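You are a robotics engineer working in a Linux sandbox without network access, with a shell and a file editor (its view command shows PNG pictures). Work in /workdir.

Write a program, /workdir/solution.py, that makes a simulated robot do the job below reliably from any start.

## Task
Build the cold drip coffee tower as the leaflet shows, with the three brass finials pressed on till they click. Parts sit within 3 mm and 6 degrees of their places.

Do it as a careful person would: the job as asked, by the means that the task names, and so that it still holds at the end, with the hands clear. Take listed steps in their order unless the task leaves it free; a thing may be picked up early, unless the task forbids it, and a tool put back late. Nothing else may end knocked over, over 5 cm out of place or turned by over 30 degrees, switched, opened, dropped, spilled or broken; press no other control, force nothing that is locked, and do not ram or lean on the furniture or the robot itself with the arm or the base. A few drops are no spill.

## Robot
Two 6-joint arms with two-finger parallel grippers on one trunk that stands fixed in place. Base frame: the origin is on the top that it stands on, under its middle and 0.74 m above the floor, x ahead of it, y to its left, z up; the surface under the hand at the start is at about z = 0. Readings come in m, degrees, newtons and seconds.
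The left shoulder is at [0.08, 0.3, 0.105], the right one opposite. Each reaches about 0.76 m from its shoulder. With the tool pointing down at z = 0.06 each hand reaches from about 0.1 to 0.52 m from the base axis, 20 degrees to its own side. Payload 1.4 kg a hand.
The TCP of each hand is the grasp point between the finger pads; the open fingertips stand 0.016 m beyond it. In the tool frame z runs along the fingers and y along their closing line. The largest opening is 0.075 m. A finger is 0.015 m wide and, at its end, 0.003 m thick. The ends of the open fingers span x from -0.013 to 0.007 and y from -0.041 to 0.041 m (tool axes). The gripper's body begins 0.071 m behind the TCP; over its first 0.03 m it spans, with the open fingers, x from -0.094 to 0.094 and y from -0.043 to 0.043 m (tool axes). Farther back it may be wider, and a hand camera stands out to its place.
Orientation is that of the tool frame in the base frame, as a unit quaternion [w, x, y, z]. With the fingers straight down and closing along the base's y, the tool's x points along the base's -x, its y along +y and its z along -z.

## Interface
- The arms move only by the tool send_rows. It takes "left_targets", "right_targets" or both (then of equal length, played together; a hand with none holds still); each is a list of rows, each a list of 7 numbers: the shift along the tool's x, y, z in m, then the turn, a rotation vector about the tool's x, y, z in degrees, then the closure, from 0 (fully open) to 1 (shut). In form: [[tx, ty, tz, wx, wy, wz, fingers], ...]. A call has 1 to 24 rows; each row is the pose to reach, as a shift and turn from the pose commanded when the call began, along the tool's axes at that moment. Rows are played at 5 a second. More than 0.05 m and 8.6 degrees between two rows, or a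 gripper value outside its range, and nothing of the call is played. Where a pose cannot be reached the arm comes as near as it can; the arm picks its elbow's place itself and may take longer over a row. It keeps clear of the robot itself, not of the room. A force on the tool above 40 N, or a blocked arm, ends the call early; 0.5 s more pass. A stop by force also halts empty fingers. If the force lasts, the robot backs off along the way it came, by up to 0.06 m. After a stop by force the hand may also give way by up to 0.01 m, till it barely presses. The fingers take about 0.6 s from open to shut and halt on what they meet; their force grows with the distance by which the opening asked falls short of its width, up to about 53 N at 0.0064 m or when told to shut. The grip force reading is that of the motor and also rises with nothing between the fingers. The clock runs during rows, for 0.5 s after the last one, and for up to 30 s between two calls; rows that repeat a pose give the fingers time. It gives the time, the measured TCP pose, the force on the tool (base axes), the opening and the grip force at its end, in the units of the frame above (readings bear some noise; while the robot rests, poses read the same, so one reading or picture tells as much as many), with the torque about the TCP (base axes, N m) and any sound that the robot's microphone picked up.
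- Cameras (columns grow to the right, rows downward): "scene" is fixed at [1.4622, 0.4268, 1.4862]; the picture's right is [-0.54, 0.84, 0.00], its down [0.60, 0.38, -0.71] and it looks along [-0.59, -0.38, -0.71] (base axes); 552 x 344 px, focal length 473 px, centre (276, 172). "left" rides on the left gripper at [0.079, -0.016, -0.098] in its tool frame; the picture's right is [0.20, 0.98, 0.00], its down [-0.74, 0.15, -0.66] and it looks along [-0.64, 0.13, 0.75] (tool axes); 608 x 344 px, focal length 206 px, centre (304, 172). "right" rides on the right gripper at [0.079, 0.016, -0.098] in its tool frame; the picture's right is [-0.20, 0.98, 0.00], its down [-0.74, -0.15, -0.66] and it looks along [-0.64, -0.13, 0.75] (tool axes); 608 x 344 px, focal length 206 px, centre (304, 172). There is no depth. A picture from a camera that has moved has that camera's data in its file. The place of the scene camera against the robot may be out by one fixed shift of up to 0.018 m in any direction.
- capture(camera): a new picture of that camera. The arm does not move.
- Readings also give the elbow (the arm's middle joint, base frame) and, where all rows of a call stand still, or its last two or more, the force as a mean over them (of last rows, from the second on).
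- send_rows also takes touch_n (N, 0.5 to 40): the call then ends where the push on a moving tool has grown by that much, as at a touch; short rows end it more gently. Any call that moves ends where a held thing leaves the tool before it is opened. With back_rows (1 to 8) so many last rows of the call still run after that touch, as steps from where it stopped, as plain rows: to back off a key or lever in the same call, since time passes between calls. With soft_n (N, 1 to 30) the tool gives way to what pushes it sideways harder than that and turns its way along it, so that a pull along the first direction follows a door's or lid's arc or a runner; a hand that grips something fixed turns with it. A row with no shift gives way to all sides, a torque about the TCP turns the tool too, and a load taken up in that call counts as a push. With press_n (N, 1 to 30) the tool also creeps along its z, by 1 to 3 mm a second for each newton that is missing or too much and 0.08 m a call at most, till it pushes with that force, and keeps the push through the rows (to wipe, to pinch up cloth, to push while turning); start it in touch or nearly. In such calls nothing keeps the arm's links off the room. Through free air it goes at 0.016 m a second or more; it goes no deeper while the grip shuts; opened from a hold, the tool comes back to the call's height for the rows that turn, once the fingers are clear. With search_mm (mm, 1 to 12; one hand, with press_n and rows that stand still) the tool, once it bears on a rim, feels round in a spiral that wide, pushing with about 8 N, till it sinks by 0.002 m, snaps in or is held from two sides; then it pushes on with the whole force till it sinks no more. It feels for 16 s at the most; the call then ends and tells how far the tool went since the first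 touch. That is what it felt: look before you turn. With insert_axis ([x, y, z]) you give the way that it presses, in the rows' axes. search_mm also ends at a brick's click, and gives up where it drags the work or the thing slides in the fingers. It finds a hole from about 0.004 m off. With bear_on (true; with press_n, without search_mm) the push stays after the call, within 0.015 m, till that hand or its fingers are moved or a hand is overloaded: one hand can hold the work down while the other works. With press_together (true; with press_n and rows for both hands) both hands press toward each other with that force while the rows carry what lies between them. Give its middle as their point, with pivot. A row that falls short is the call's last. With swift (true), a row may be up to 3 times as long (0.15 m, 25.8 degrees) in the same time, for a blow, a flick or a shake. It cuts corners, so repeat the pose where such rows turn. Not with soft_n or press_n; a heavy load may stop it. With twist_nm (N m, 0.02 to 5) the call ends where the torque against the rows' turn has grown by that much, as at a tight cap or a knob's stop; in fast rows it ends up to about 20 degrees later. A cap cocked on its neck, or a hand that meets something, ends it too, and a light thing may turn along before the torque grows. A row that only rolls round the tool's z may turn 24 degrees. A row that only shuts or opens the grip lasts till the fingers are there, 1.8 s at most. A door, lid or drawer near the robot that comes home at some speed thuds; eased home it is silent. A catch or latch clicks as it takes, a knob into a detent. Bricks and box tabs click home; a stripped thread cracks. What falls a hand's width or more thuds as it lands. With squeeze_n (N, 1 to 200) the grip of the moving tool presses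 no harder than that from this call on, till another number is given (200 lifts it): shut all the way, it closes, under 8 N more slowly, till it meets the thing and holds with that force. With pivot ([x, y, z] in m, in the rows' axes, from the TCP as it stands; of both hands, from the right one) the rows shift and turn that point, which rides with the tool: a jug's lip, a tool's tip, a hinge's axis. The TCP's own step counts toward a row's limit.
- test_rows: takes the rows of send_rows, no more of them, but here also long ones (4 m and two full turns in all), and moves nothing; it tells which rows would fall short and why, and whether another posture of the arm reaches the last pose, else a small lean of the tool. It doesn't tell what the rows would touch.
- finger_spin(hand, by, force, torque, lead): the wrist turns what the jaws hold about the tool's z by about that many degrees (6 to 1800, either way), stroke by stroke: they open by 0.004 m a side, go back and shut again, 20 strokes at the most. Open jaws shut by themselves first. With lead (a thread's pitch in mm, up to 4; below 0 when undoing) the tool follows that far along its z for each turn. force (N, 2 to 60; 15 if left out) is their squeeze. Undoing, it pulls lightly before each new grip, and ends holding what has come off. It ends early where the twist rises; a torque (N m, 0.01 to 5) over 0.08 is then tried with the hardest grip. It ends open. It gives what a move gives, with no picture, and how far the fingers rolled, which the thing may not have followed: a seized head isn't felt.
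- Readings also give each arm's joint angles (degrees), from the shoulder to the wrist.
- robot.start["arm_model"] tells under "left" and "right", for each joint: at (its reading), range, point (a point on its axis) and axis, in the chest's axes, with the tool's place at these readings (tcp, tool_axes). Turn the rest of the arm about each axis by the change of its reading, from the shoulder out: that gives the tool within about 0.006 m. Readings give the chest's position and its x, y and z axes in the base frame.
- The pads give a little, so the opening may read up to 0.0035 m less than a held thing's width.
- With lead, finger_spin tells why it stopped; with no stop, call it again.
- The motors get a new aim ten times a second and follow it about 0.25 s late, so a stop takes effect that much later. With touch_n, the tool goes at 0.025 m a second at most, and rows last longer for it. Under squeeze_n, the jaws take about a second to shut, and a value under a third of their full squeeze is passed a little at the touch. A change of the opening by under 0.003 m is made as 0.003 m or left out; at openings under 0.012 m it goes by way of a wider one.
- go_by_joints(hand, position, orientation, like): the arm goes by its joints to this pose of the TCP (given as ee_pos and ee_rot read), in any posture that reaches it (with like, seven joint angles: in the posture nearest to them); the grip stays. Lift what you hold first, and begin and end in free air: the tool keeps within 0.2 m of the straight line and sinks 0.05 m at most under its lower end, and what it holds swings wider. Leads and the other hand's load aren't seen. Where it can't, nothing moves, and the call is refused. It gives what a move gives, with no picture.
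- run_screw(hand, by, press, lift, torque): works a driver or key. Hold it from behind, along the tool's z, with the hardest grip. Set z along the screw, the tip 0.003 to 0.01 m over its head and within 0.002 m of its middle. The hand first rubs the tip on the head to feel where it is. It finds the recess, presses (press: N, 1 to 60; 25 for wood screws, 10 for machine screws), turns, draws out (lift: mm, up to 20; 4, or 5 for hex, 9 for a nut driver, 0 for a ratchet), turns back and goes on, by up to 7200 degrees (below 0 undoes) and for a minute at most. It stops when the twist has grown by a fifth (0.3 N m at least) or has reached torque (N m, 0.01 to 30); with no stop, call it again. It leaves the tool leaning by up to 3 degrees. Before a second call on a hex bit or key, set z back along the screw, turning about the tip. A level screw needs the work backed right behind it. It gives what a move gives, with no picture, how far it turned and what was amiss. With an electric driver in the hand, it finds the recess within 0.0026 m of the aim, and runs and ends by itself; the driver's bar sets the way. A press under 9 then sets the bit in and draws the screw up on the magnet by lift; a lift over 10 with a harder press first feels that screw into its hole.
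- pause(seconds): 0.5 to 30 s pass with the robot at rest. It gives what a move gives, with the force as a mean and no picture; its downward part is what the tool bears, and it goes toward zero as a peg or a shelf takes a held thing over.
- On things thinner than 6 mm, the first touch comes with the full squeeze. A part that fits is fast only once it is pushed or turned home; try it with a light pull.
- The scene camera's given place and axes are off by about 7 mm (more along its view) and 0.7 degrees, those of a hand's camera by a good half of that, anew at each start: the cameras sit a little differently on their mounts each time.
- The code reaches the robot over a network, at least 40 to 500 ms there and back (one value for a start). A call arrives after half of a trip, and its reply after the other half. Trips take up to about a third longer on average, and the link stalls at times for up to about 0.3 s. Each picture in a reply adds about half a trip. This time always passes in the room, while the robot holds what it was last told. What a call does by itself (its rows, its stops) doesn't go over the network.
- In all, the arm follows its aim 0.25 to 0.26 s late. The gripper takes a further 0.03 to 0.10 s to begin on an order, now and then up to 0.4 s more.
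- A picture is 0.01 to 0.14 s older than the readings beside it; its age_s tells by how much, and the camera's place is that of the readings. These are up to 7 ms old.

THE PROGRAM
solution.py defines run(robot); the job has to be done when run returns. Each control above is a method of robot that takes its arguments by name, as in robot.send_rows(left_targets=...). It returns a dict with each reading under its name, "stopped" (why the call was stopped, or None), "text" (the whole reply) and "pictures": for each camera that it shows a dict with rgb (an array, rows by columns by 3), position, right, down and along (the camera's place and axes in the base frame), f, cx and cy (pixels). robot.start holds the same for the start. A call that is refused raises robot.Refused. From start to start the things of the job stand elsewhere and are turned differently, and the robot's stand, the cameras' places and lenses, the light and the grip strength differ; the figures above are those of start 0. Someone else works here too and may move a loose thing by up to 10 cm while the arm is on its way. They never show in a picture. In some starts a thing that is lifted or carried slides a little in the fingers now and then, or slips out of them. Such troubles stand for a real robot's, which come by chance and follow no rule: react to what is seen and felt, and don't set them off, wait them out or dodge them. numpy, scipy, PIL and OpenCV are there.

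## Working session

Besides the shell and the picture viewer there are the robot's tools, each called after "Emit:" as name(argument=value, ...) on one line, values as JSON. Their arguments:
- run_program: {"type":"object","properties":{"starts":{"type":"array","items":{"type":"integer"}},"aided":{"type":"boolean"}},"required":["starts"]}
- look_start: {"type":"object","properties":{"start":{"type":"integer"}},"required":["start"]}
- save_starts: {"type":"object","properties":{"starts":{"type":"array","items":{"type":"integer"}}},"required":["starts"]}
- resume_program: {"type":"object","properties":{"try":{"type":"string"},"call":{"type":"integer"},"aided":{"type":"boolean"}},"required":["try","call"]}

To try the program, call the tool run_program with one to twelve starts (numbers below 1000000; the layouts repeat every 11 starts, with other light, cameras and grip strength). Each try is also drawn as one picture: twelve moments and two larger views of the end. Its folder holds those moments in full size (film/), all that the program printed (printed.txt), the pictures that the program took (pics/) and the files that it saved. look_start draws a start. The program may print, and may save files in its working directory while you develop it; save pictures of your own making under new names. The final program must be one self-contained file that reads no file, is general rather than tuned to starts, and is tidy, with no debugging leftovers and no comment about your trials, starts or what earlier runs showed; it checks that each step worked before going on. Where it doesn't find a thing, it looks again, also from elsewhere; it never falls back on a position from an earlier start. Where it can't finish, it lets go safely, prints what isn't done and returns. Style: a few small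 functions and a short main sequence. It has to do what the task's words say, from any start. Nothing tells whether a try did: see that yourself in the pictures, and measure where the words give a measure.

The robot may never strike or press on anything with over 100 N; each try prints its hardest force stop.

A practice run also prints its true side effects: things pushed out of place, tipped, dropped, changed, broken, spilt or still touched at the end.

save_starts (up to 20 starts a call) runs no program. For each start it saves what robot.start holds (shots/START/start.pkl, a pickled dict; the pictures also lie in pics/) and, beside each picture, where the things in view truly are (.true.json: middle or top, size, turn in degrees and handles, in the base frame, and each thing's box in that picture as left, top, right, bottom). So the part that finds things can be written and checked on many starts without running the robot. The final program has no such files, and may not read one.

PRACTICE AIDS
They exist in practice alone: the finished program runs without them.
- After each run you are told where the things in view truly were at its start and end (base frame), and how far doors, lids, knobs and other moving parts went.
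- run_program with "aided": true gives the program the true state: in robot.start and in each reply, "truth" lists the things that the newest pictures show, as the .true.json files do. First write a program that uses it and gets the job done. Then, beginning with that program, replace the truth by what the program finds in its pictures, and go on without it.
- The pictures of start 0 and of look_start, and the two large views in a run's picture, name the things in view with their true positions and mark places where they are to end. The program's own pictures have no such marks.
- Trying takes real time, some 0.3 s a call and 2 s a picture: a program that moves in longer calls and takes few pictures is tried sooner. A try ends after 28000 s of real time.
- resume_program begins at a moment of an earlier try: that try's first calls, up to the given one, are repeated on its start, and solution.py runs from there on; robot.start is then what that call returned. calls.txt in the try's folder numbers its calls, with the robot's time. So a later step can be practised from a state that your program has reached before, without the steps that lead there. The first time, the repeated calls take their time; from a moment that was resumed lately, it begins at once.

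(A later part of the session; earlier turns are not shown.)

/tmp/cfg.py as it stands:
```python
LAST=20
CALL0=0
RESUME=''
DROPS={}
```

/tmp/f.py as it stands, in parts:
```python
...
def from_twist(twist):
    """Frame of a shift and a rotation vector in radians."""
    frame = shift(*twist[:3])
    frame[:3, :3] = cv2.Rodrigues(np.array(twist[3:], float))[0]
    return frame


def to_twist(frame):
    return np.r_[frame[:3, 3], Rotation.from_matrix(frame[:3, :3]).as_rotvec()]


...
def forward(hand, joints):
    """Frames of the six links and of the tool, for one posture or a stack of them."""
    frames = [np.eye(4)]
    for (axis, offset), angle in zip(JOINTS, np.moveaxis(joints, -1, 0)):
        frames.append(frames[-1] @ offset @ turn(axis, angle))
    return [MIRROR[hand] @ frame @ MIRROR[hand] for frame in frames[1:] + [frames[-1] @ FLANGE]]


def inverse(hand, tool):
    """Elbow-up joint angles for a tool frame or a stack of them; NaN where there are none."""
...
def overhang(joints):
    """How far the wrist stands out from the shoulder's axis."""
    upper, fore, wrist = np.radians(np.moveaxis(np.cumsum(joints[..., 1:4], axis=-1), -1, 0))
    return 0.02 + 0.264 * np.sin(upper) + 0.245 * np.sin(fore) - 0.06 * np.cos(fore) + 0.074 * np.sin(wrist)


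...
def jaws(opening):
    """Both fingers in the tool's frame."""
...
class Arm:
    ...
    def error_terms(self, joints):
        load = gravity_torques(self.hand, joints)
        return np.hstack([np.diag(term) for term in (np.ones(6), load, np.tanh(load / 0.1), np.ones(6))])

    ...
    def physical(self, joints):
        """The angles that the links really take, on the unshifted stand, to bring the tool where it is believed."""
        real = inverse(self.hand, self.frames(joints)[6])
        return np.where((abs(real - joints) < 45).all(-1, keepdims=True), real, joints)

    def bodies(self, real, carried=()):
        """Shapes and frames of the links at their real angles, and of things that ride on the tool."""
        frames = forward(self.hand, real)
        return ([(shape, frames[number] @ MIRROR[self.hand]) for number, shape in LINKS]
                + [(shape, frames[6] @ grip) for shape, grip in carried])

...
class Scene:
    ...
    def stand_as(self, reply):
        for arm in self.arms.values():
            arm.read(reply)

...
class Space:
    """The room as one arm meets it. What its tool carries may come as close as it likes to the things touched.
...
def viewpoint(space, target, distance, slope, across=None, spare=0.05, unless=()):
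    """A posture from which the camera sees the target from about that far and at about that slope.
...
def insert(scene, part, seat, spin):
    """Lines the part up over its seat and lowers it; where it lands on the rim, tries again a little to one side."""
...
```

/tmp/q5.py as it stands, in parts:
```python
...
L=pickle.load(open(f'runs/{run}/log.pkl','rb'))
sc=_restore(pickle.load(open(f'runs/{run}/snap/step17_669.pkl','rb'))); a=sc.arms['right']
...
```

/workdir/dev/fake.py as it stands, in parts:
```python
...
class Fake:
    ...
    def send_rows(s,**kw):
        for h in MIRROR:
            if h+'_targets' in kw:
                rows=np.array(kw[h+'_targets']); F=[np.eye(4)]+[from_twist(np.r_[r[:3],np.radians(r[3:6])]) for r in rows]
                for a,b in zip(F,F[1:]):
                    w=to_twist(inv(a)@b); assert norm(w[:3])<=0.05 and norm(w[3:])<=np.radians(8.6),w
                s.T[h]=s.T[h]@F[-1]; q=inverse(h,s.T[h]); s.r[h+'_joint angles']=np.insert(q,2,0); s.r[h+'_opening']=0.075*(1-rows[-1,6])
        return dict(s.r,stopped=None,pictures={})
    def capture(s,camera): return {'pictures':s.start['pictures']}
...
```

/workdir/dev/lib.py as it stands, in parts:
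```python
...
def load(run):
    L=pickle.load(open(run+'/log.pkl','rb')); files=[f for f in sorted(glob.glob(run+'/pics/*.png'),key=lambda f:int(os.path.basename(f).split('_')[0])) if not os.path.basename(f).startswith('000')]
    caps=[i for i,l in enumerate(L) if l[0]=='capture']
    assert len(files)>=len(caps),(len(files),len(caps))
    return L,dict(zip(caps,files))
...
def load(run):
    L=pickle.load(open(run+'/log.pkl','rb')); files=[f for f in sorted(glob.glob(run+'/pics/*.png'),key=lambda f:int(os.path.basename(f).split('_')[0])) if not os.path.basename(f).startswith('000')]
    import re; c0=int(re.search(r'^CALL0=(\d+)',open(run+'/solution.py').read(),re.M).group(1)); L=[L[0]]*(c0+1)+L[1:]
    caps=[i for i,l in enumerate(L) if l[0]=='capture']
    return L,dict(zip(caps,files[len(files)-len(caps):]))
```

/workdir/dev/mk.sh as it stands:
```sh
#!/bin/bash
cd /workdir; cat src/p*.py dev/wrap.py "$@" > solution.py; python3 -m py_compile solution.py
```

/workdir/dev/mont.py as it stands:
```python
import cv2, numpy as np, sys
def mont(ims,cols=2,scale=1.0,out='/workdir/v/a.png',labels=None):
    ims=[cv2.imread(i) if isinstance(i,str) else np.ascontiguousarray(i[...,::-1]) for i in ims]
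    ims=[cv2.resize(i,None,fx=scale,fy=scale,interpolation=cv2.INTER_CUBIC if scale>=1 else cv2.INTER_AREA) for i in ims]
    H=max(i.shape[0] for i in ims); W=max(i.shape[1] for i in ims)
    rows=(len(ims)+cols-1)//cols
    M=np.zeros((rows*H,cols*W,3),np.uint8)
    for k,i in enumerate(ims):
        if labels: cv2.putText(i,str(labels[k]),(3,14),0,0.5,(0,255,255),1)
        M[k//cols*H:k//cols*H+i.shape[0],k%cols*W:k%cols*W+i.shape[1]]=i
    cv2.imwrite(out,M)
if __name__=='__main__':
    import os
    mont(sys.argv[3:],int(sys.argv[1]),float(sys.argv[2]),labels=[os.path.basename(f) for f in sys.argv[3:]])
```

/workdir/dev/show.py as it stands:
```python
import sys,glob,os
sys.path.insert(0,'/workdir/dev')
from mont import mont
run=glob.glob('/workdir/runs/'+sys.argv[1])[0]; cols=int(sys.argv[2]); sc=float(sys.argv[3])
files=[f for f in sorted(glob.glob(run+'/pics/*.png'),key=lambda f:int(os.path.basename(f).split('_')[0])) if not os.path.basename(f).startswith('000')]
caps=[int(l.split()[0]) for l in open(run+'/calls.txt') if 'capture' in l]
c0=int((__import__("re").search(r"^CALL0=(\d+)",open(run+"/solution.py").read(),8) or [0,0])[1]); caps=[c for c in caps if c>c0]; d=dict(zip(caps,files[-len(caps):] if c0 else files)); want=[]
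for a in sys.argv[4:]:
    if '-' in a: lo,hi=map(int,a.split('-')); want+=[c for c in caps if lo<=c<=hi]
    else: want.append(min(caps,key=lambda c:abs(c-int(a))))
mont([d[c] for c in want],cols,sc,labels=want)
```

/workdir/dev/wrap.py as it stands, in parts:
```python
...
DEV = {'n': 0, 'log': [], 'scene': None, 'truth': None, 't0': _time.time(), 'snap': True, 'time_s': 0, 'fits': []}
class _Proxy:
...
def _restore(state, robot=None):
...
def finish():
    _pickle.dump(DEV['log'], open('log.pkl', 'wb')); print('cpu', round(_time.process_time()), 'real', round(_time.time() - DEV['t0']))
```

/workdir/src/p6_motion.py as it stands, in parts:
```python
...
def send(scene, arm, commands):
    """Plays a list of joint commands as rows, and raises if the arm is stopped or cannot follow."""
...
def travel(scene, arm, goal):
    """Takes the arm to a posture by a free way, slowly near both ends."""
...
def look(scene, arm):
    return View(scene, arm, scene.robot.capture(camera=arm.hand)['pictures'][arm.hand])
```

```bash
cd /workdir; cat >> /tmp/q5.py <<'E'
print()
for j in [a.command,*Jc]:
    tj=j+a.OFFSET+a.error_terms(j)@sc.belief.mean[a.errors]
    real=a.physical(tj); print(j.round(1),real.round(1),round(1000*overhang(j)),round(1000*overhang(real)))
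for i in range(651,674):
    r=L[i][2]
    if 'right_ee_pos' in r: print(i,L[i][0],r['time_s'],r['right_joint angles'],r['right_ee_pos'],r['right_ft_force'],r['right_ft_torque'],r['right_opening'])
E
OMP_NUM_THREADS=1 python3 /tmp/q5.py | tail -42; grep -n "STOPPED\|TEXT heard: [^s]" runs/0[45]*/say.txt | cut -c1-170 | tail -30; sed -n 1,40p dev/go.py
```

```text
[54. 15. 98.  8. 98.  4.] [392.  96. 139.] [25.]   25 upper she |   32 finial 3  |  132 upper she |  184 upper she |  194 lower she |  228 lower she
[54. 15. 99.  7. 98.  4.] [393.  98. 136.] [23.]   24 upper she |   30 finial 3  |  134 upper she |  186 upper she |  196 lower she |  230 lower she
[54. 16. 99.  6. 98.  4.] [393. 100. 132.] [19.]   22 upper she |   28 finial 3  |  135 upper she |  188 upper she |  198 lower she |  232 lower she

[ 45.5 -40.   81.5  79.6  99.6   6.9] [ 15.2 -39.8  85.3  81.2  74.3  -9.5] 31 43
[ 45.6 -38.5  82.1  77.7  99.5   6.9] [ 22.3 -38.6  85.9  78.7  79.9  -5.3] 44 54
[ 45.9 -36.8  82.6  75.4  99.4   6.9] [ 27.6 -36.9  86.2  76.3  83.9  -2.5] 59 68
[ 46.3 -34.4  83.3  72.3  99.4   6.7] [ 32.2 -34.3  86.6  73.2  87.3  -0.1] 80 88
[ 46.9 -31.4  84.4  67.7  99.3   6.6] [ 36.3 -30.6  87.   68.9  90.1   1.7] 106 117
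[ 47.5 -27.2  85.7  62.2  99.2   6.4] [ 39.4 -26.1  87.6  63.9  92.    2.9] 140 151
[ 48.2 -23.   86.9  56.8  99.1   6.2] [ 41.6 -21.6  88.2  58.9  93.1   3.6] 174 184
[ 48.9 -18.9  88.2  51.3  99.    6. ] [ 43.3 -17.1  88.9  53.8  93.9   4. ] 206 217
[ 49.6 -14.5  89.5  45.6  98.9   5.8] [ 44.8 -12.4  89.6  48.5  94.4   4.2] 239 249
[ 50.3 -10.1  90.9  39.9  98.8   5.6] [46.  -7.7 90.3 43.2 94.7  4.3] 270 280
[50.9 -5.9 92.2 34.4 98.7  5.4] [47.1 -3.3 91.1 38.1 95.   4.4] 297 307
[51.6 -1.5 93.5 28.7 98.5  5.2] [48.1  1.2 91.9 32.8 95.1  4.3] 324 334
[52.3  2.9 94.9 23.  98.4  5. ] [49.1  5.8 92.8 27.4 95.3  4.3] 348 358
[53.   7.1 96.2 17.5 98.3  4.8] [50.  10.1 93.7 22.3 95.3  4.2] 368 378
[53.5 10.4 97.2 13.2 98.2  4.6] [50.6 13.4 94.4 18.3 95.3  4.1] 383 393
[53.9 12.8 97.9 10.1 98.2  4.5] [51.1 15.9 94.9 15.3 95.4  4. ] 392 402
[54.2 14.6 98.5  7.8 98.1  4.4] [51.4 17.6 95.3 13.1 95.4  4. ] 399 409
[54.4 15.7 98.8  6.3 98.1  4.4] [51.6 18.7 95.6 11.8 95.4  3.9] 403 413
652 send_rows 1125.7 [43.5, -33.7, 0.0, 76.7, 83.9, 102.7, 8.8] [0.1972, -0.2114, 0.3675] [0.9, -1.3, -0.6] [0.0, 0.0, 0.0] 0.0384
653 send_rows 1127.4 [36.3, -39.2, 0.0, 81.7, 77.5, 95.5, 1.3] [0.1979, -0.2174, 0.3731] [-1.5, 1.7, 0.8] [-0.01, 0.02, -0.03] 0.0384
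655 send_rows 1129.7 [31.8, -43.3, 0.0, 90.6, 73.7, 89.5, -1.6] [0.1971, -0.2146, 0.3461] [0.7, -0.8, 1.5] [-0.02, 0.03, 0.03] 0.0384
657 send_rows 1131.2 [34.2, -44.6, 0.0, 92.2, 73.7, 93.4, -0.6] [0.196, -0.2204, 0.3403] [-0.5, 1.8, -0.5] [0.01, 0.0, -0.05] 0.0384
658 send_rows 1132.4 [32.0, -47.0, 0.0, 96.7, 70.4, 90.2, -1.9] [0.1976, -0.2166, 0.3308] [-0.3, -0.2, 1.5] [-0.06, -0.01, 0.03] 0.0384
659 send_rows 1133.3 [33.3, -46.9, 0.0, 96.4, 71.0, 92.0, -0.8] [0.1964, -0.2179, 0.3307] [-0.9, 2.1, -0.1] [0.01, -0.02, -0.03] 0.0384
660 send_rows 1134.6 [33.4, -46.9, 0.0, 96.2, 71.3, 92.2, -0.6] [0.1961, -0.2184, 0.3309] [0.3, 0.5, -0.1] [0.02, 0.01, -0.01] 0.0202
661 send_rows 1136.1 [34.0, -47.1, 0.0, 96.3, 71.8, 90.9, 0.5] [0.1907, -0.2146, 0.329] [0.3, -0.4, 4.7] [0.04, 0.08, 0.06] 0.0202
662 send_rows 1137.6 [37.0, -47.3, 0.0, 96.4, 72.4, 91.1, 3.3] [0.1832, -0.208, 0.3271] [-0.4, 0.8, 9.7] [0.06, 0.11, 0.11] 0.0202
663 send_rows 1139.1 [40.7, -47.6, 0.0, 96.7, 72.9, 90.9, 7.4] [0.1728, -0.1991, 0.3246] [1.1, 0.7, 14.2] [0.22, 0.08, 0.19] 0.0202
664 send_rows 1140.8 [42.5, -47.8, 0.0, 96.6, 71.9, 93.6, 7.3] [0.1765, -0.1998, 0.3284] [0.5, 0.1, 8.2] [-0.11, -0.21, -0.01] 0.0202
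665 send_rows 1142.6 [43.9, -47.7, 0.0, 96.4, 72.2, 97.2, 6.5] [0.1806, -0.2056, 0.329] [-1.0, 0.4, 0.6] [-0.13, -0.23, -0.12] 0.0202
666 send_rows 1144.0 [45.8, -47.7, 0.0, 96.3, 72.9, 99.7, 6.6] [0.1808, -0.2087, 0.3276] [1.8, -0.4, -0.4] [-0.05, -0.08, 0.06] 0.0202
667 send_rows 1145.5 [44.6, -47.8, 0.0, 96.3, 72.8, 98.7, 6.4] [0.181, -0.2089, 0.3278] [0.2, -0.7, -1.1] [-0.04, 0.0, 0.02] 0.0382
668 send_rows 1147.6 [44.8, -39.5, 0.0, 81.7, 79.3, 97.7, 7.1] [0.1809, -0.2037, 0.3679] [0.1, -0.6, -0.3] [0.02, -0.01, 0.02] 0.0382
669 send_rows 1148.7 [45.5, -40.3, 0.0, 81.7, 79.7, 100.4, 6.8] [0.1811, -0.2121, 0.369] [-1.0, -0.1, 3.0] [0.02, 0.05, -0.01] 0.0382
670 send_rows 1154.3 [45.2, -40.4, 0.0, 81.8, 79.7, 99.8, 6.7] [0.1805, -0.2111, 0.3688] [-0.5, 0.2, 0.3] [-0.04, -0.01, 0.0] 0.0382
671 send_rows 1155.8 [45.2, -40.4, 0.0, 81.8, 79.7, 99.8, 6.7] [0.1805, -0.2111, 0.3688] [-1.1, -0.7, 0.6] [-0.02, -0.01, -0.05] 0.0382
672 send_rows 1157.3 [45.0, -40.4, 0.0, 81.8, 79.6, 99.3, 6.5] [0.1802, -0.2106, 0.3689] [-0.4, -0.4, 0.1] [-0.03, 0.01, -0.03] 0.0722
673 send_rows 1161.9 [53.2, 15.5, 0.0, 99.0, 6.0, 95.8, 4.8] [0.3836, 0.1104, 0.153] [0.4, -0.9, -0.2] [0.04, 0.03, 0.08] 0.0722
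runs/043_start63/say.txt:8:[524 829s 12r] TEXT heard: thud
runs/043_start63/say.txt:36:[598 942s 90r] TEXT heard: thud, thud, thud, thud
runs/043_start63/say.txt:37:[599 944s 91r] TEXT heard: thud, thud, thud, thud
runs/044_start63/say.txt:123:[864 1463s 461r] TEXT heard: thud
runs/044_start63/say.txt:145:[932 1564s 552r] TEXT heard: thud, thud
runs/044_start63/say.txt:146:[933 1565s 553r] TEXT heard: thud, thud, thud, thud
runs/045_start89/say.txt:180:[509 926s 739r] STOPPED stopped in row 7 (right hand): the held thing left the tool; the commanded pose is now the measured one
runs/045_start90/say.txt:88:[230 407s 362r] STOPPED stopped in row 5 (right hand): the held thing left the tool; the commanded pose is now the measured one
runs/045_start90/say.txt:96:[253 445s 387r] STOPPED stopped in row 8 (right hand): the held thing left the tool; the commanded pose is now the measured one
runs/045_start92/say.txt:110:[287 531s 410r] STOPPED stopped in row 6 (right hand): the held thing left the tool; the commanded pose is now the measured one
runs/049_start100/say.txt:177:[479 903s 494r] STOPPED stopped in row 6 (right hand): the held thing left the tool; the commanded pose is now the measured one
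runs/049_start100/say.txt:197:[543 1019s 561r] STOPPED stopped in row 8 (right hand): the held thing left the tool; the commanded pose is now the measured one
runs/053_start100/say.txt:20:[932 1762s 116r] STOPPED stopped in row 24 (right hand): the arm was blocked; the commanded pose is now the measured one
runs/055_start100/say.txt:8:[897 1655s 26r] STOPPED stopped in row 17 (right hand): the held thing left the tool; the commanded pose is now the measured one
runs/055_start100/say.txt:9:[897 1655s 26r] TEXT heard: thud
runs/056_start100/say.txt:20:[937 1777s 112r] STOPPED stopped in row 24 (right hand): the arm was blocked; the commanded pose is now the measured one
runs/056_start100/say.txt:25:[947 1836s 169r] STOPPED stopped in row 5 (right hand): the held thing left the tool; the commanded pose is now the measured one
runs/056_start100/say.txt:55:[1074 2213s 431r] STOPPED stopped in row 7 (right hand): the held thing left the tool; the commanded pose is now the measured one
"""python3 dev/go.py LAST [run step]: builds solution.py for the truth-started test, optionally resumed"""
import sys,glob,base64,zlib,os
os.chdir('/workdir'); last=int(sys.argv[1]); res,call='',0
if len(sys.argv)>2:
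    f=glob.glob(f'runs/{sys.argv[2]}/snap/step{int(sys.argv[3]):02d}_*.pkl')[0]; call=int(f.split('_')[-1][:-4])
    res=base64.b64encode(zlib.compress(open(f,'rb').read())).decode(); print('resume',sys.argv[2],'call',call)
open('/tmp/cfg.py','w').write(f'LAST={last}\nCALL0={call}\nRESUME={res!r}\nDROPS={os.environ.get("DROPS","{}")}\n')
os.system('dev/mk.sh /tmp/cfg.py dev/s2.py '+os.environ.get('EXTRA',''))
```

```bash
cd /workdir; python3 dev/show.py 060_start111 2 1.2 650 651 654 656 680 691; cat dev/s2.py | head -60
```

```text
_run,_send=run,send
class _Enough(Exception): pass
def dev_step(scene,i,step):
    snapshot(scene,f"step{i:02d}_{DEV['n']}"); DEV['step']=step.name
    if i>=LAST: raise _Enough()
    say('STEP',step.name)
def send(scene,arm,commands):
    rows=DROPS.get(DEV.get('step'))
    if rows and arm.load and len(commands)>=12:
        del DROPS[DEV['step']]; say('FORCED DROP'); part=arm.load
        _send(scene,arm,commands[:rows]); part.lose(); arm.load=None
        set_jaws(scene,arm,arm.opening+0.008); set_jaws(scene,arm,0); raise Trouble('forced drop')
    return _send(scene,arm,commands)
def run(robot):
    global DROPS
    if isinstance(DROPS,list): DROPS=dict(DROPS[int(robot.start['pictures']['left']['rgb'].sum())%len(DROPS)]); print('drops',list(DROPS))
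    robot=_Proxy(robot)
    try:
        if RESUME:
            import base64,zlib; scene=_restore(_pickle.loads(zlib.decompress(base64.b64decode(RESUME))),robot); DEV['n']=CALL0
            print('undone',assemble(scene))
            for arm in scene.arms.values(): park(scene,arm)
        else: _run(robot)
    except _Enough: print('enough')
    except Exception as e: say(_tb.format_exc()); print('CRASH',repr(e)[:200])
    finally: robot.capture(camera='scene'); finish()
```

View /workdir/v/a.png

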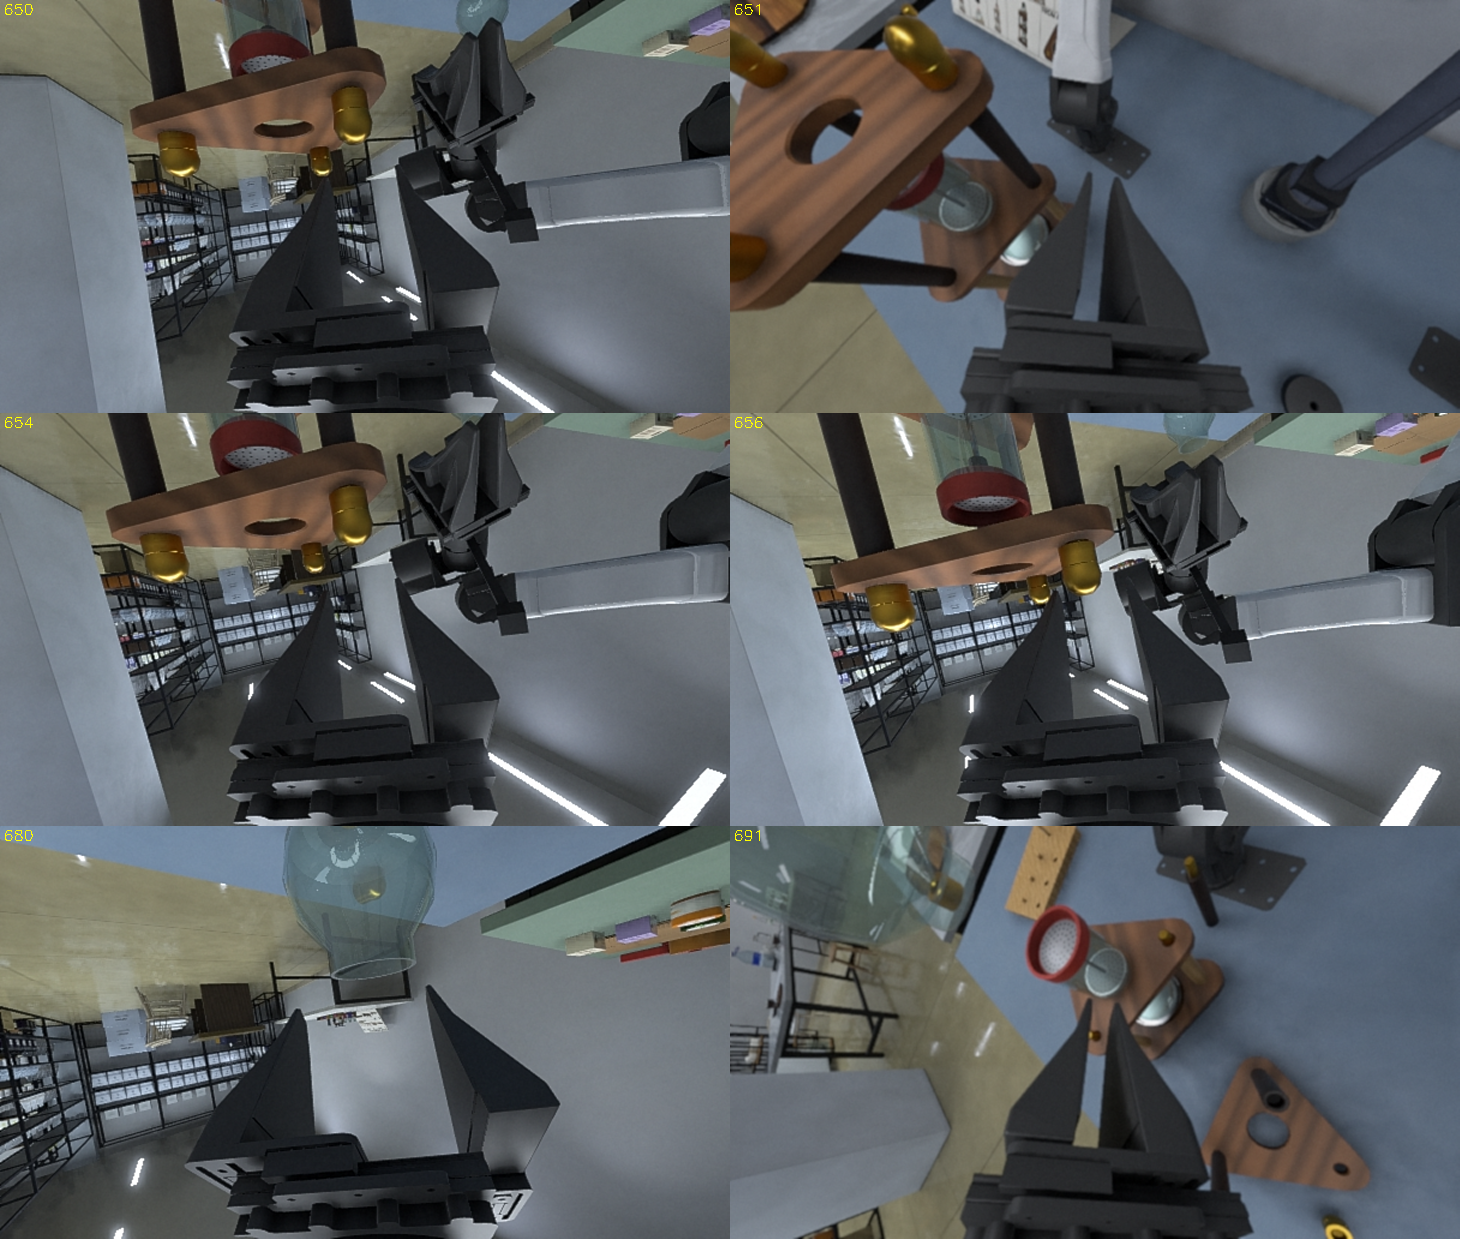

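Emit:
save_starts(starts=[111])

```text
shots/111: start.pkl, pics/000_scene.true.json, pics/000_right.true.json, pics/000_left.true.json
```

```bash
cd /workdir; cat > /tmp/mkex.py <<'E'
import pickle,sys
L=pickle.load(open('/workdir/runs/060_start111/log.pkl','rb'))
K={i:L[i][1] for i in range(661,674)}
open('/tmp/ex20.py','w').write('K='+repr(K)+'''
def run(robot):
    import base64,zlib
    robot=_Proxy(robot); scene=_restore(_pickle.loads(zlib.decompress(base64.b64decode(RESUME))),robot); DEV['n']=660
    def show(tag,r): print(tag,r['right_joint angles'],r['right_ee_pos'],r['right_ft_force'],r.get('heard'),r['stopped'])
    try:
        show('start',robot.start); robot.capture(camera='left')
        for i in range(661,670):
            r=robot.send_rows(**K[i]); show(i,r)
            if i in (663,666,667,669): robot.capture(camera='left')
        robot.capture(camera='right')
        scene.stand_as(r); left=scene.arms['left']; right=scene.arms['right']
        C=forward('right',right.command)[6]
        T=np.array([C@from_twist(np.r_[x[:3],np.radians(x[3:6])]) for x in K[673]['right_targets']])
        exp=[b for j in inverse('right',T)[::3] for b in right.bodies(j,[(jaws(0.072),np.eye(4))])]
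        travel(scene,left,viewpoint(Space(scene,left,expected=exp),np.array([0.19,-0.2,0.33]),0.38,15,spare=0.15))
        r=robot.send_rows(**K[672]); show(672,r); robot.capture(camera='left'); robot.capture(camera='scene')
        for n,t in enumerate(T):
            w=to_twist(inv(C)@t); C=t
            r=robot.send_rows(right_targets=[[*w[:3].tolist(),*np.degrees(w[3:]).tolist(),K[673]['right_targets'][0][6]]]*2); show(n+1,r)
            if n in (2,3,4,5,6,8,11,14,16): robot.capture(camera='left')
            if r['stopped']: break
    except Exception: print(_tb.format_exc())
    robot.capture(camera='scene'); finish()
''')
E
python3 /tmp/mkex.py; EXTRA=/tmp/ex20.py python3 dev/go.py 20 060_start111 17; python3 - <<'E'
import json
for t in json.load(open('/workdir/shots/111/pics/000_scene.true.json'))['things']: print(t['name'],t.get('centre'))
E
```

```text
resume 060_start111 call 669
tower base [0.219, -0.272, 0.012]
drip dish [0.428, -0.171, 0.008]
small carafe [0.303, -0.104, 0.044]
white funnel [0.204, -0.096, 0.012]
pale post [0.241, -0.617, 0.091]
dark post [0.249, -0.667, 0.091]
pale post [0.191, -0.625, 0.091]
dark post [0.199, -0.675, 0.091]
pale post [0.142, -0.633, 0.091]
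dark post [0.15, -0.683, 0.091]
tower shelf [0.403, -0.516, 0.006]
tower shelf [0.165, -0.475, 0.006]
coffee cylinder [0.436, 0.003, 0.048]
red spreader [0.189, 0.018, 0.01]
water globe [0.397, 0.11, 0.049]
globe lid [0.193, 0.134, 0.009]
```

Emit:
resume_program(try="060_start111", call=660)

```text
start 111: the program ran to its end; ended at 1180 s after 46 calls; force stops 0; side effects: none; picture: runs/062_start111/film.png
truly, at the start (base frame, m): tower base middle [0.219, -0.272, 0.012], turned 81.0 degrees; drip dish middle [0.428, -0.171, 0.008], turned 99.0 degrees; small carafe middle [0.303, -0.104, 0.044], turned 74.0 degrees; white funnel middle [0.204, -0.096, 0.012], turned 115.0 degrees; pale post middle [0.241, -0.617, 0.091], turned 99.0 degrees; dark post middle [0.249, -0.667, 0.091], turned 99.0 degrees; pale post middle [0.191, -0.625, 0.091], turned 99.0 degrees; dark post middle [0.199, -0.675, 0.091], turned 99.0 degrees; pale post middle [0.142, -0.633, 0.091], turned 99.0 degrees; dark post middle [0.15, -0.683, 0.091], turned 99.0 degrees; tower shelf middle [0.403, -0.516, 0.006], turned 101.0 degrees; tower shelf middle [0.165, -0.475, 0.006], turned 93.0 degrees; coffee cylinder middle [0.436, 0.003, 0.048], turned 103.0 degrees; red spreader middle [0.189, 0.018, 0.01], turned 89.0 degrees; water globe middle [0.397, 0.11, 0.049], turned 104.0 degrees; globe lid middle [0.193, 0.134, 0.009], turned 58.0 degrees
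truly, at the end (base frame, m): tower base middle [0.254, -0.252, 0.012], turned 62.0 degrees; drip dish middle [0.27, -0.26, 0.027], turned 100.0 degrees; small carafe middle [0.268, -0.26, 0.066], turned 47.0 degrees; white funnel middle [0.269, -0.259, 0.114], turned 71.0 degrees; pale post middle [0.271, -0.328, 0.093], turned 108.0 degrees; dark post middle [0.271, -0.327, 0.23], turned -117.0 degrees; pale post middle [0.326, -0.224, 0.093], turned 107.0 degrees; dark post middle [0.326, -0.224, 0.23], turned -116.0 degrees; pale post middle [0.209, -0.228, 0.093], turned -177.0 degrees; dark post middle [0.208, -0.227, 0.23], turned -88.0 degrees; tower shelf middle [0.269, -0.276, 0.282], turned -178.0 degrees; tower shelf middle [0.254, -0.251, 0.155], turned 62.0 degrees; coffee cylinder middle [0.269, -0.26, 0.189], turned 78.0 degrees; steel filter middle [0.27, -0.26, 0.196], turned 50.0 degrees; red spreader middle [0.269, -0.261, 0.239], turned 30.0 degrees; water globe middle [0.397, 0.11, 0.049], turned 104.0 degrees
.1836, -0.2084, 0.327] [-0.2, 0.6, 10.3] None None
663 [39.6, -47.7, 0.0, 96.6, 72.7, 90.4, 6.2] [0.1746, -0.2004, 0.3254] [1.2, -0.4, 13.8] None None
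664 [44.4, -47.5, 0.0, 96.5, 72.1, 95.6, 8.5] [0.1767, -0.1994, 0.3284] [0.2, 0.0, 8.2] snap None
665 [43.7, -47.8, 0.0, 96.5, 72.0, 97.0, 6.3] [0.1812, -0.2058, 0.329] [-1.0, 0.4, -0.2] None None
666 [45.2, -47.9, 0.0, 96.5, 72.6, 99.5, 6.4] [0.182, -0.2094, 0.3279] [-0.3, 1.3, -0.5] None None
667 [44.7, -47.9, 0.0, 96.7, 72.3, 98.8, 6.9] [0.1815, -0.2084, 0.3278] [0.1, -0.7, 0.6] None None
668 [46.5, -39.5, 0.0, 81.8, 79.5, 99.4, 8.0] [0.1806, -0.2039, 0.3673] [0.4, -0.3, -1.0] None None
669 [45.5, -40.2, 0.0, 81.7, 79.9, 100.4, 7.2] [0.1813, -0.2116, 0.3683] [-1.3, 0.7, -1.9] None None
672 [43.9, -40.2, 0.0, 81.7, 79.6, 98.0, 6.1] [0.1807, -0.2098, 0.3689] [0.7, -2.1, -1.0] None None
1 [45.9, -38.8, 0.0, 82.1, 77.9, 98.9, 6.2] [0.187, -0.1995, 0.3689] [2.1, -1.6, 0.7] None None
2 [45.6, -37.0, 0.0, 82.6, 75.6, 98.3, 6.1] [0.1972, -0.1879, 0.3685] [1.0, -2.3, 0.3] None None
3 [46.6, -34.7, 0.0, 83.4, 72.5, 98.8, 6.3] [0.2096, -0.1722, 0.3679] [0.8, -2.1, 2.7] None None
4 [46.9, -31.8, 0.0, 84.6, 67.7, 99.2, 6.5] [0.2286, -0.1515, 0.3664] [1.4, -2.8, 0.3] None None
5 [48.0, -27.8, 0.0, 86.3, 62.0, 99.3, 6.3] [0.2493, -0.1232, 0.3586] [1.4, -0.2, 0.8] None None
6 [48.4, -23.4, 0.0, 87.2, 57.0, 98.7, 5.7] [0.2694, -0.0958, 0.3488] [-0.3, -1.1, -0.6] None None
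7 [48.9, -19.2, 0.0, 88.4, 51.7, 98.8, 5.7] [0.2887, -0.0698, 0.3369] [0.3, -0.7, 0.2] None None
8 [49.7, -15.0, 0.0, 90.0, 45.8, 98.5, 5.5] [0.3059, -0.0419, 0.3215] [-0.4, -0.7, 0.9] None None
9 [50.3, -10.5, 0.0, 91.3, 39.8, 98.7, 5.4] [0.3236, -0.015, 0.3035] [1.6, -0.3, 2.4] None None
10 [51.2, -6.5, 0.0, 92.9, 34.2, 98.8, 5.4] [0.3361, 0.0095, 0.2832] [0.2, -0.6, 0.0] None None
11 [52.1, -2.1, 0.0, 94.3, 28.5, 98.9, 5.5] [0.3474, 0.0345, 0.2593] [-1.6, -2.4, -3.1] None None
12 [52.8, 2.2, 0.0, 95.9, 22.6, 98.9, 5.2] [0.3582, 0.0563, 0.2342] [-0.3, 0.0, -0.2] None None
13 [53.2, 6.6, 0.0, 96.8, 17.4, 98.5, 5.0] [0.3673, 0.0764, 0.2094] [0.4, 0.2, -0.1] None None
14 [53.7, 9.7, 0.0, 97.8, 13.1, 98.5, 4.9] [0.3723, 0.0902, 0.189] [-1.2, -1.2, -0.1] None None
15 [54.2, 12.3, 0.0, 98.5, 10.0, 98.6, 4.5] [0.3752, 0.101, 0.1724] [0.3, 0.7, 0.8] None None
16 [54.3, 14.0, 0.0, 99.0, 7.5, 98.3, 4.4] [0.3779, 0.1071, 0.161] [-0.5, -0.7, 1.4] None None
17 [54.5, 15.0, 0.0, 99.6, 6.0, 98.3, 4.4] [0.3789, 0.1108, 0.1532] [0.1, 0.0, 0.6] None None
cpu 1 real 531
```

```bash
cd /workdir; ls runs/062_start111/pics | grep png; cat > /tmp/m.py <<'E'
import sys,glob,os
sys.path.insert(0,'/workdir/dev')
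from mont import mont
run=sys.argv[1]; fs=sorted(glob.glob(f'/workdir/runs/{run}/pics/*.png'),key=lambda f:int(os.path.basename(f).split('_')[0]))
fs=fs[int(sys.argv[4]):int(sys.argv[5]) if len(sys.argv)>5 else None]
mont(fs,int(sys.argv[2]),float(sys.argv[3]),labels=[os.path.basename(f) for f in fs])
E
python3 /tmp/m.py 062_start111 3 0.85 -18
```

```text
715_left.png
719_left.png
723_left.png
725_left.png
729_left.png
730_right.png
733_left.png
734_scene.png
738_left.png
740_left.png
742_left.png
744_left.png
746_left.png
749_left.png
753_left.png
757_left.png
760_left.png
761_scene.png
```

View /workdir/v/a.png

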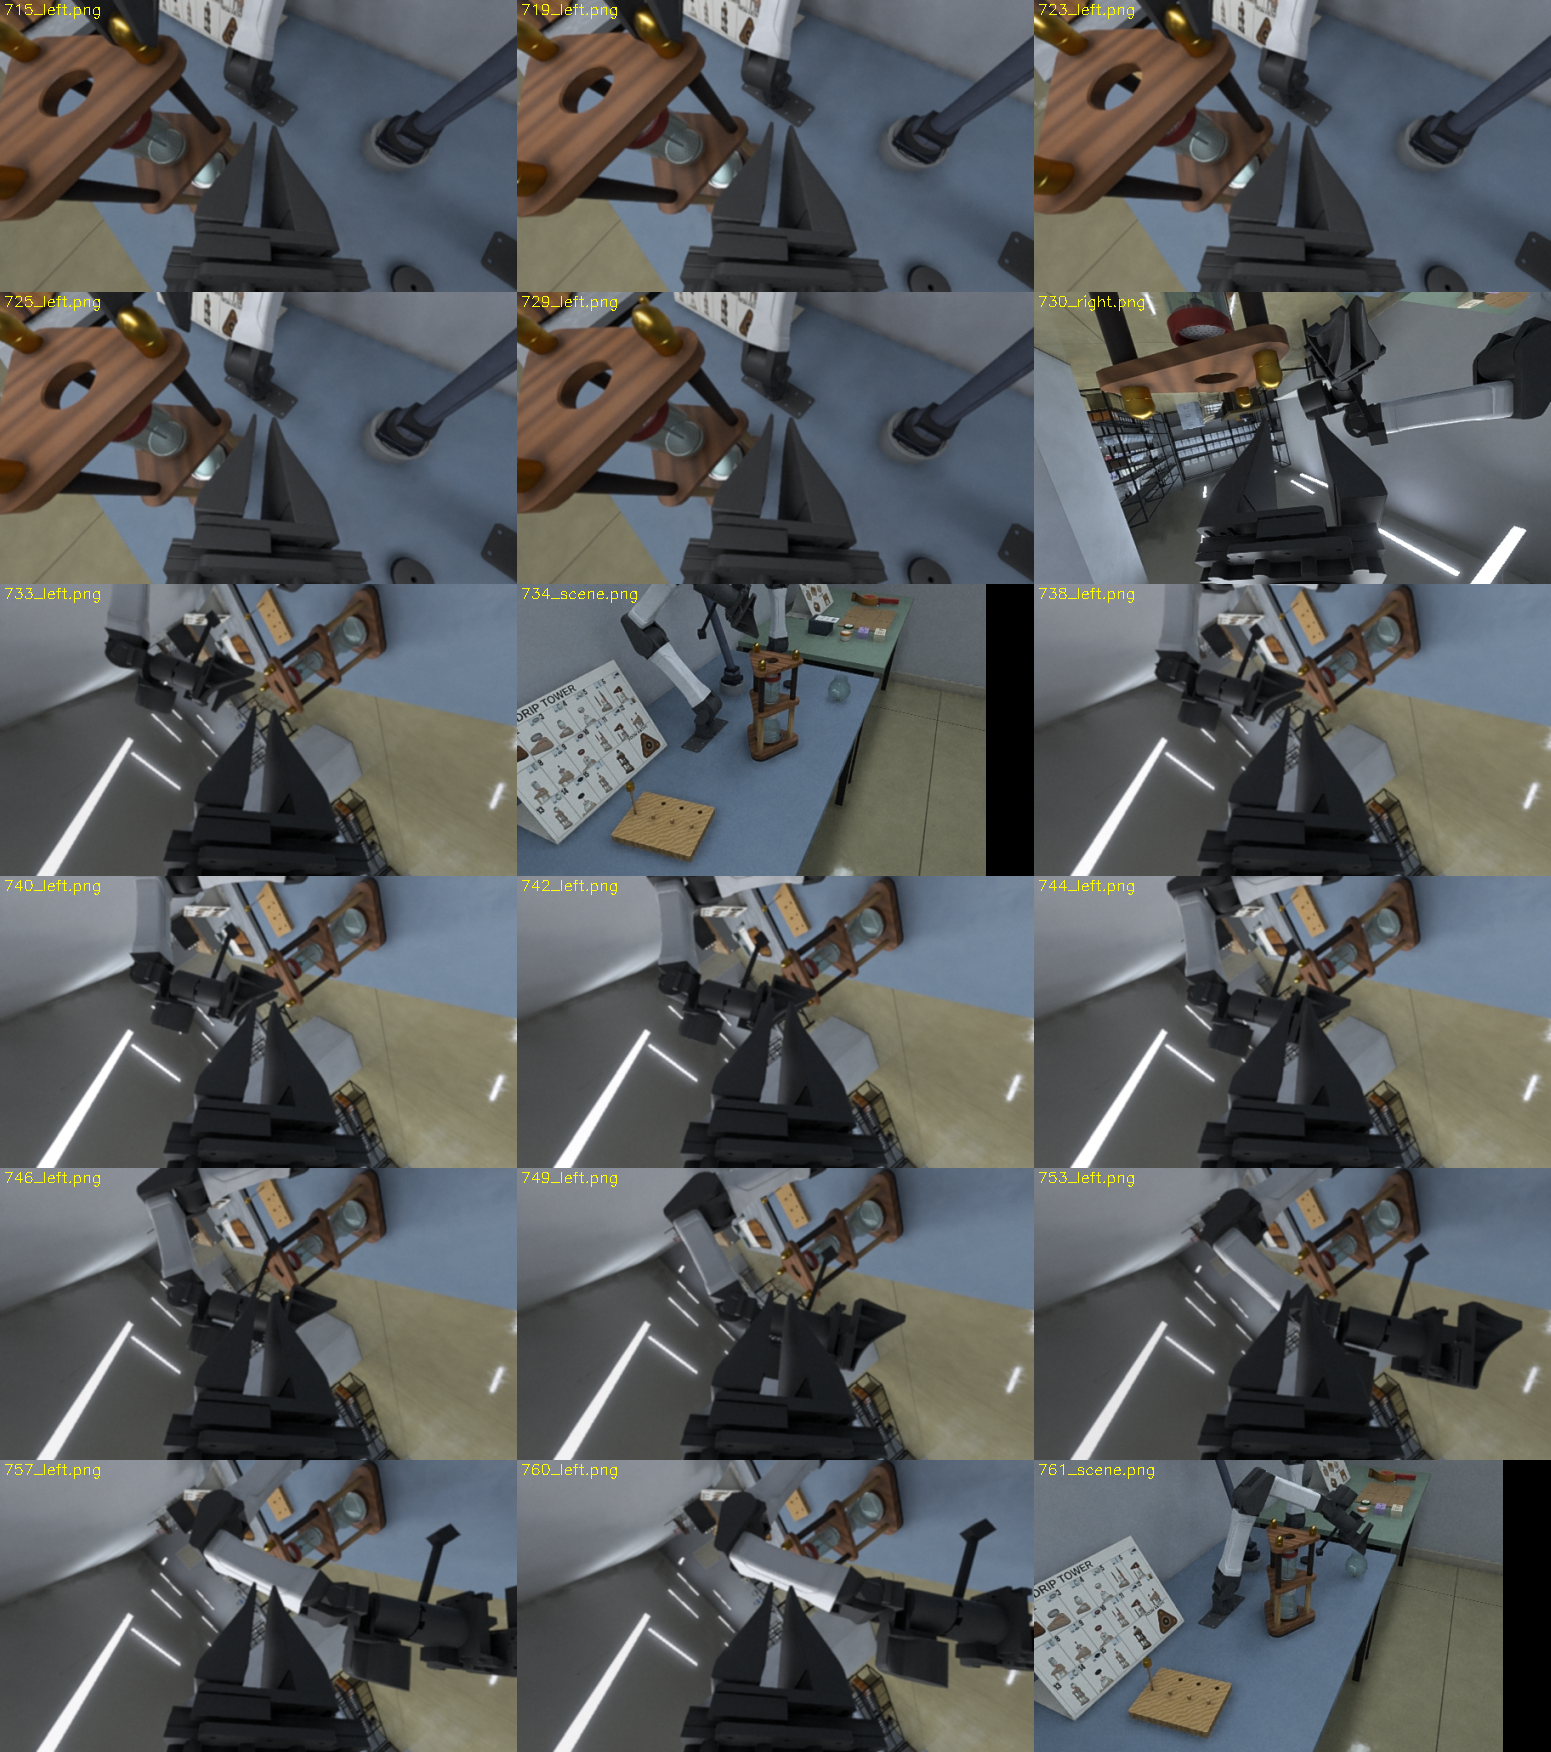

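```bash
cd /workdir; cat > /tmp/mkex.py <<'E'
import pickle,sys
L=pickle.load(open('/workdir/runs/060_start111/log.pkl','rb'))
K={i:L[i][1] for i in range(661,674)}
open('/tmp/ex20.py','w').write('K='+repr(K)+'\nCUT='+sys.argv[1]+'''
def run(robot):
    import base64,zlib
    robot=_Proxy(robot); scene=_restore(_pickle.loads(zlib.decompress(base64.b64decode(RESUME))),robot); DEV['n']=660
    def show(tag,r): print(tag,r['time_s'],r['right_joint angles'],r['right_ee_pos'],r['right_ft_force'],r.get('heard'),r['stopped'])
    try:
        for i in range(661,670): r=robot.send_rows(**K[i])
        scene.stand_as(r); left=scene.arms['left']; right=scene.arms['right']
        C=forward('right',right.command)[6]
        T=np.array([C@from_twist(np.r_[x[:3],np.radians(x[3:6])]) for x in K[673]['right_targets']])
        exp=[b for j in inverse('right',T)[::3] for b in right.bodies(j,[(jaws(0.072),np.eye(4))])]
        travel(scene,left,viewpoint(Space(scene,left,expected=exp),np.array([0.19,-0.2,0.33]),0.38,15,spare=0.15))
        r=robot.send_rows(**K[672]); show(672,r); robot.capture(camera='scene')
        r=robot.send_rows(right_targets=K[673]['right_targets'][:CUT]); show('fast',r); print(inverse('right',T[CUT-1]).round(1),T[CUT-1][:3,3])
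        robot.capture(camera='left');robot.capture(camera='scene')
        show('pause',robot.pause(seconds=1)); robot.capture(camera='left')
    except Exception: print(_tb.format_exc())
    finish()
''')
E
python3 /tmp/mkex.py 17; EXTRA=/tmp/ex20.py python3 dev/go.py 20 060_start111 17
```

```text
resume 060_start111 call 669
```

Emit:
resume_program(try="060_start111", call=660)

```text
start 111: the program ran to its end; ended at 1161 s after 17 calls; force stops 1, the hardest at 40 N; side effects: none; picture: runs/063_start111/film.png
truly, at the start (base frame, m): tower base middle [0.219, -0.272, 0.012], turned 81.0 degrees; drip dish middle [0.428, -0.171, 0.008], turned 99.0 degrees; small carafe middle [0.303, -0.104, 0.044], turned 74.0 degrees; white funnel middle [0.204, -0.096, 0.012], turned 115.0 degrees; pale post middle [0.241, -0.617, 0.091], turned 99.0 degrees; dark post middle [0.249, -0.667, 0.091], turned 99.0 degrees; pale post middle [0.191, -0.625, 0.091], turned 99.0 degrees; dark post middle [0.199, -0.675, 0.091], turned 99.0 degrees; pale post middle [0.142, -0.633, 0.091], turned 99.0 degrees; dark post middle [0.15, -0.683, 0.091], turned 99.0 degrees; tower shelf middle [0.403, -0.516, 0.006], turned 101.0 degrees; tower shelf middle [0.165, -0.475, 0.006], turned 93.0 degrees; coffee cylinder middle [0.436, 0.003, 0.048], turned 103.0 degrees; red spreader middle [0.189, 0.018, 0.01], turned 89.0 degrees; water globe middle [0.397, 0.11, 0.049], turned 104.0 degrees; globe lid middle [0.193, 0.134, 0.009], turned 58.0 degrees
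truly, at the end (base frame, m): tower base middle [0.254, -0.25, 0.012], turned 61.0 degrees; drip dish middle [0.269, -0.258, 0.027], turned 99.0 degrees; small carafe middle [0.267, -0.258, 0.066], turned 45.0 degrees; white funnel middle [0.268, -0.258, 0.114], turned 69.0 degrees; pale post middle [0.27, -0.326, 0.093], turned 110.0 degrees; dark post middle [0.263, -0.317, 0.23], turned -108.0 degrees; pale post middle [0.326, -0.223, 0.093], turned 108.0 degrees; dark post middle [0.323, -0.219, 0.23], turned -132.0 degrees; pale post middle [0.209, -0.226, 0.093], turned -171.0 degrees; dark post middle [0.206, -0.221, 0.23], turned -84.0 degrees; tower shelf middle [0.263, -0.267, 0.283], turned -179.0 degrees; tower shelf middle [0.254, -0.251, 0.155], turned 61.0 degrees; coffee cylinder middle [0.269, -0.258, 0.189], turned 83.0 degrees; steel filter middle [0.27, -0.259, 0.196], turned 60.0 degrees; red spreader middle [0.27, -0.258, 0.239], turned 37.0 degrees; water globe middle [0.397, 0.11, 0.049], turned 104.0 degrees
672 1155.1 [46.5, -40.0, 0.0, 81.5, 80.2, 100.6, 7.5] [0.18, -0.2098, 0.368] [1.0, 0.6, 0.5] None None
fast 1158.6 [51.9, -7.1, 0.0, 89.2, 36.9, 89.9, 15.2] [0.3048, 0.0308, 0.306] [2.2, 1.4, 2.3] pop, pop, thud stopped in row 13 (right hand): the force on the tool passed its limit at 40 N (the readings are from after the stop); the commanded pose is now the measured one
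[54.4 15.7 98.8  6.3 98.1  4.4] [0.3804 0.1127 0.152 ]
pause 1161.0 [51.9, -7.1, 0.0, 89.3, 36.6, 91.1, 13.9] [0.3087, 0.0287, 0.3065] [1.1, 1.0, 1.3] None None
cpu 1 real 29
```

```bash
cd /workdir; python3 /tmp/m.py 063_start111 2 1.3 -4
```

```text
(no output)
```

View /workdir/v/a.png

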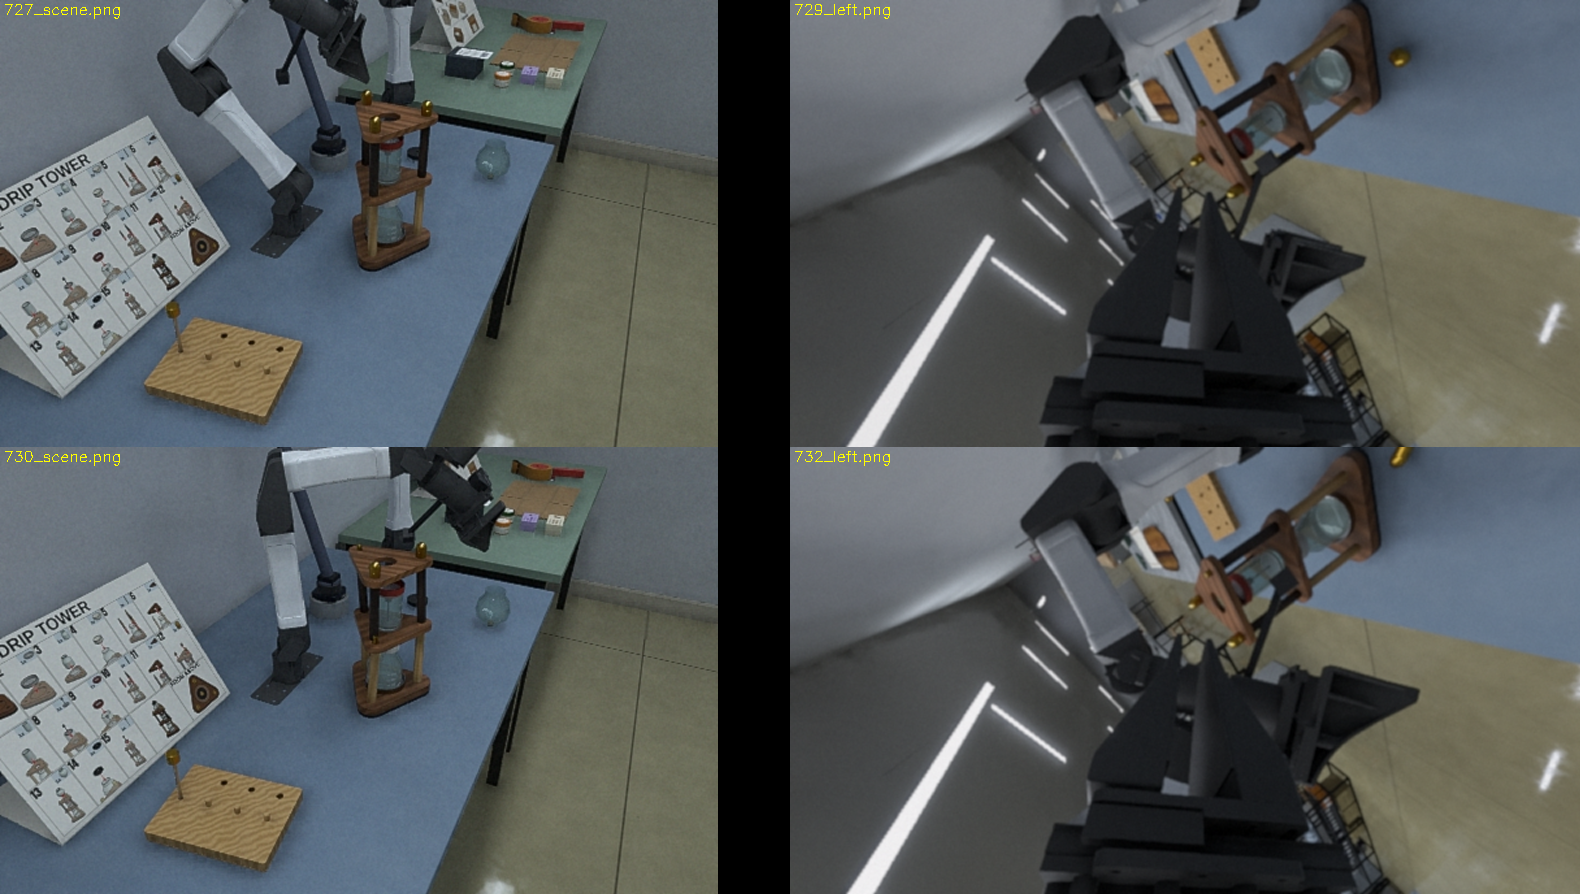

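```bash
cd /workdir; cat > /tmp/mkex.py <<'E'
import pickle,sys
L=pickle.load(open('/workdir/runs/060_start111/log.pkl','rb'))
K={i:L[i][1] for i in range(661,674)}
open('/tmp/ex20.py','w').write('K='+repr(K)+'''
def run(robot):
    import base64,zlib
    robot=_Proxy(robot); scene=_restore(_pickle.loads(zlib.decompress(base64.b64decode(RESUME))),robot); DEV['n']=660
    def show(tag,r): print(tag,r['time_s'],r['right_joint angles'],r['right_ee_pos'],r.get('heard'),r['stopped'])
    try:
        for i in range(661,670): r=robot.send_rows(**K[i])
        scene.stand_as(r); left=scene.arms['left']; right=scene.arms['right']; DEV['snap']=True
        A=right.command.copy(); B=np.array([45.5,-10,60,68,99.6,6.9])
        exp=[b for j in np.linspace(A,B,5) for b in right.bodies(j,[(jaws(0.072),np.eye(4))])]
        travel(scene,left,viewpoint(Space(scene,left,expected=exp),np.array([0.27,-0.12,0.42]),0.3,10,across=np.array([1.,-1,0]),spare=0.15))
        for goal,n in ((B,6),(A+[0,0,-5,3,0,0],6),(B,24)):
            r=send(scene,right,np.linspace(right.command,goal,n+1)[1:]); show('fast',r)
            for k in range(12): look(scene,left); robot.capture(camera='right') if k%4==0 or k==11 else None
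            show('pause',robot.pause(seconds=5)); look(scene,left); robot.capture(camera='right')
    except Exception: print(_tb.format_exc())
    finish()
''')
E
python3 /tmp/mkex.py 17; EXTRA=/tmp/ex20.py python3 dev/go.py 20 060_start111 17
```

```text
resume 060_start111 call 669
```

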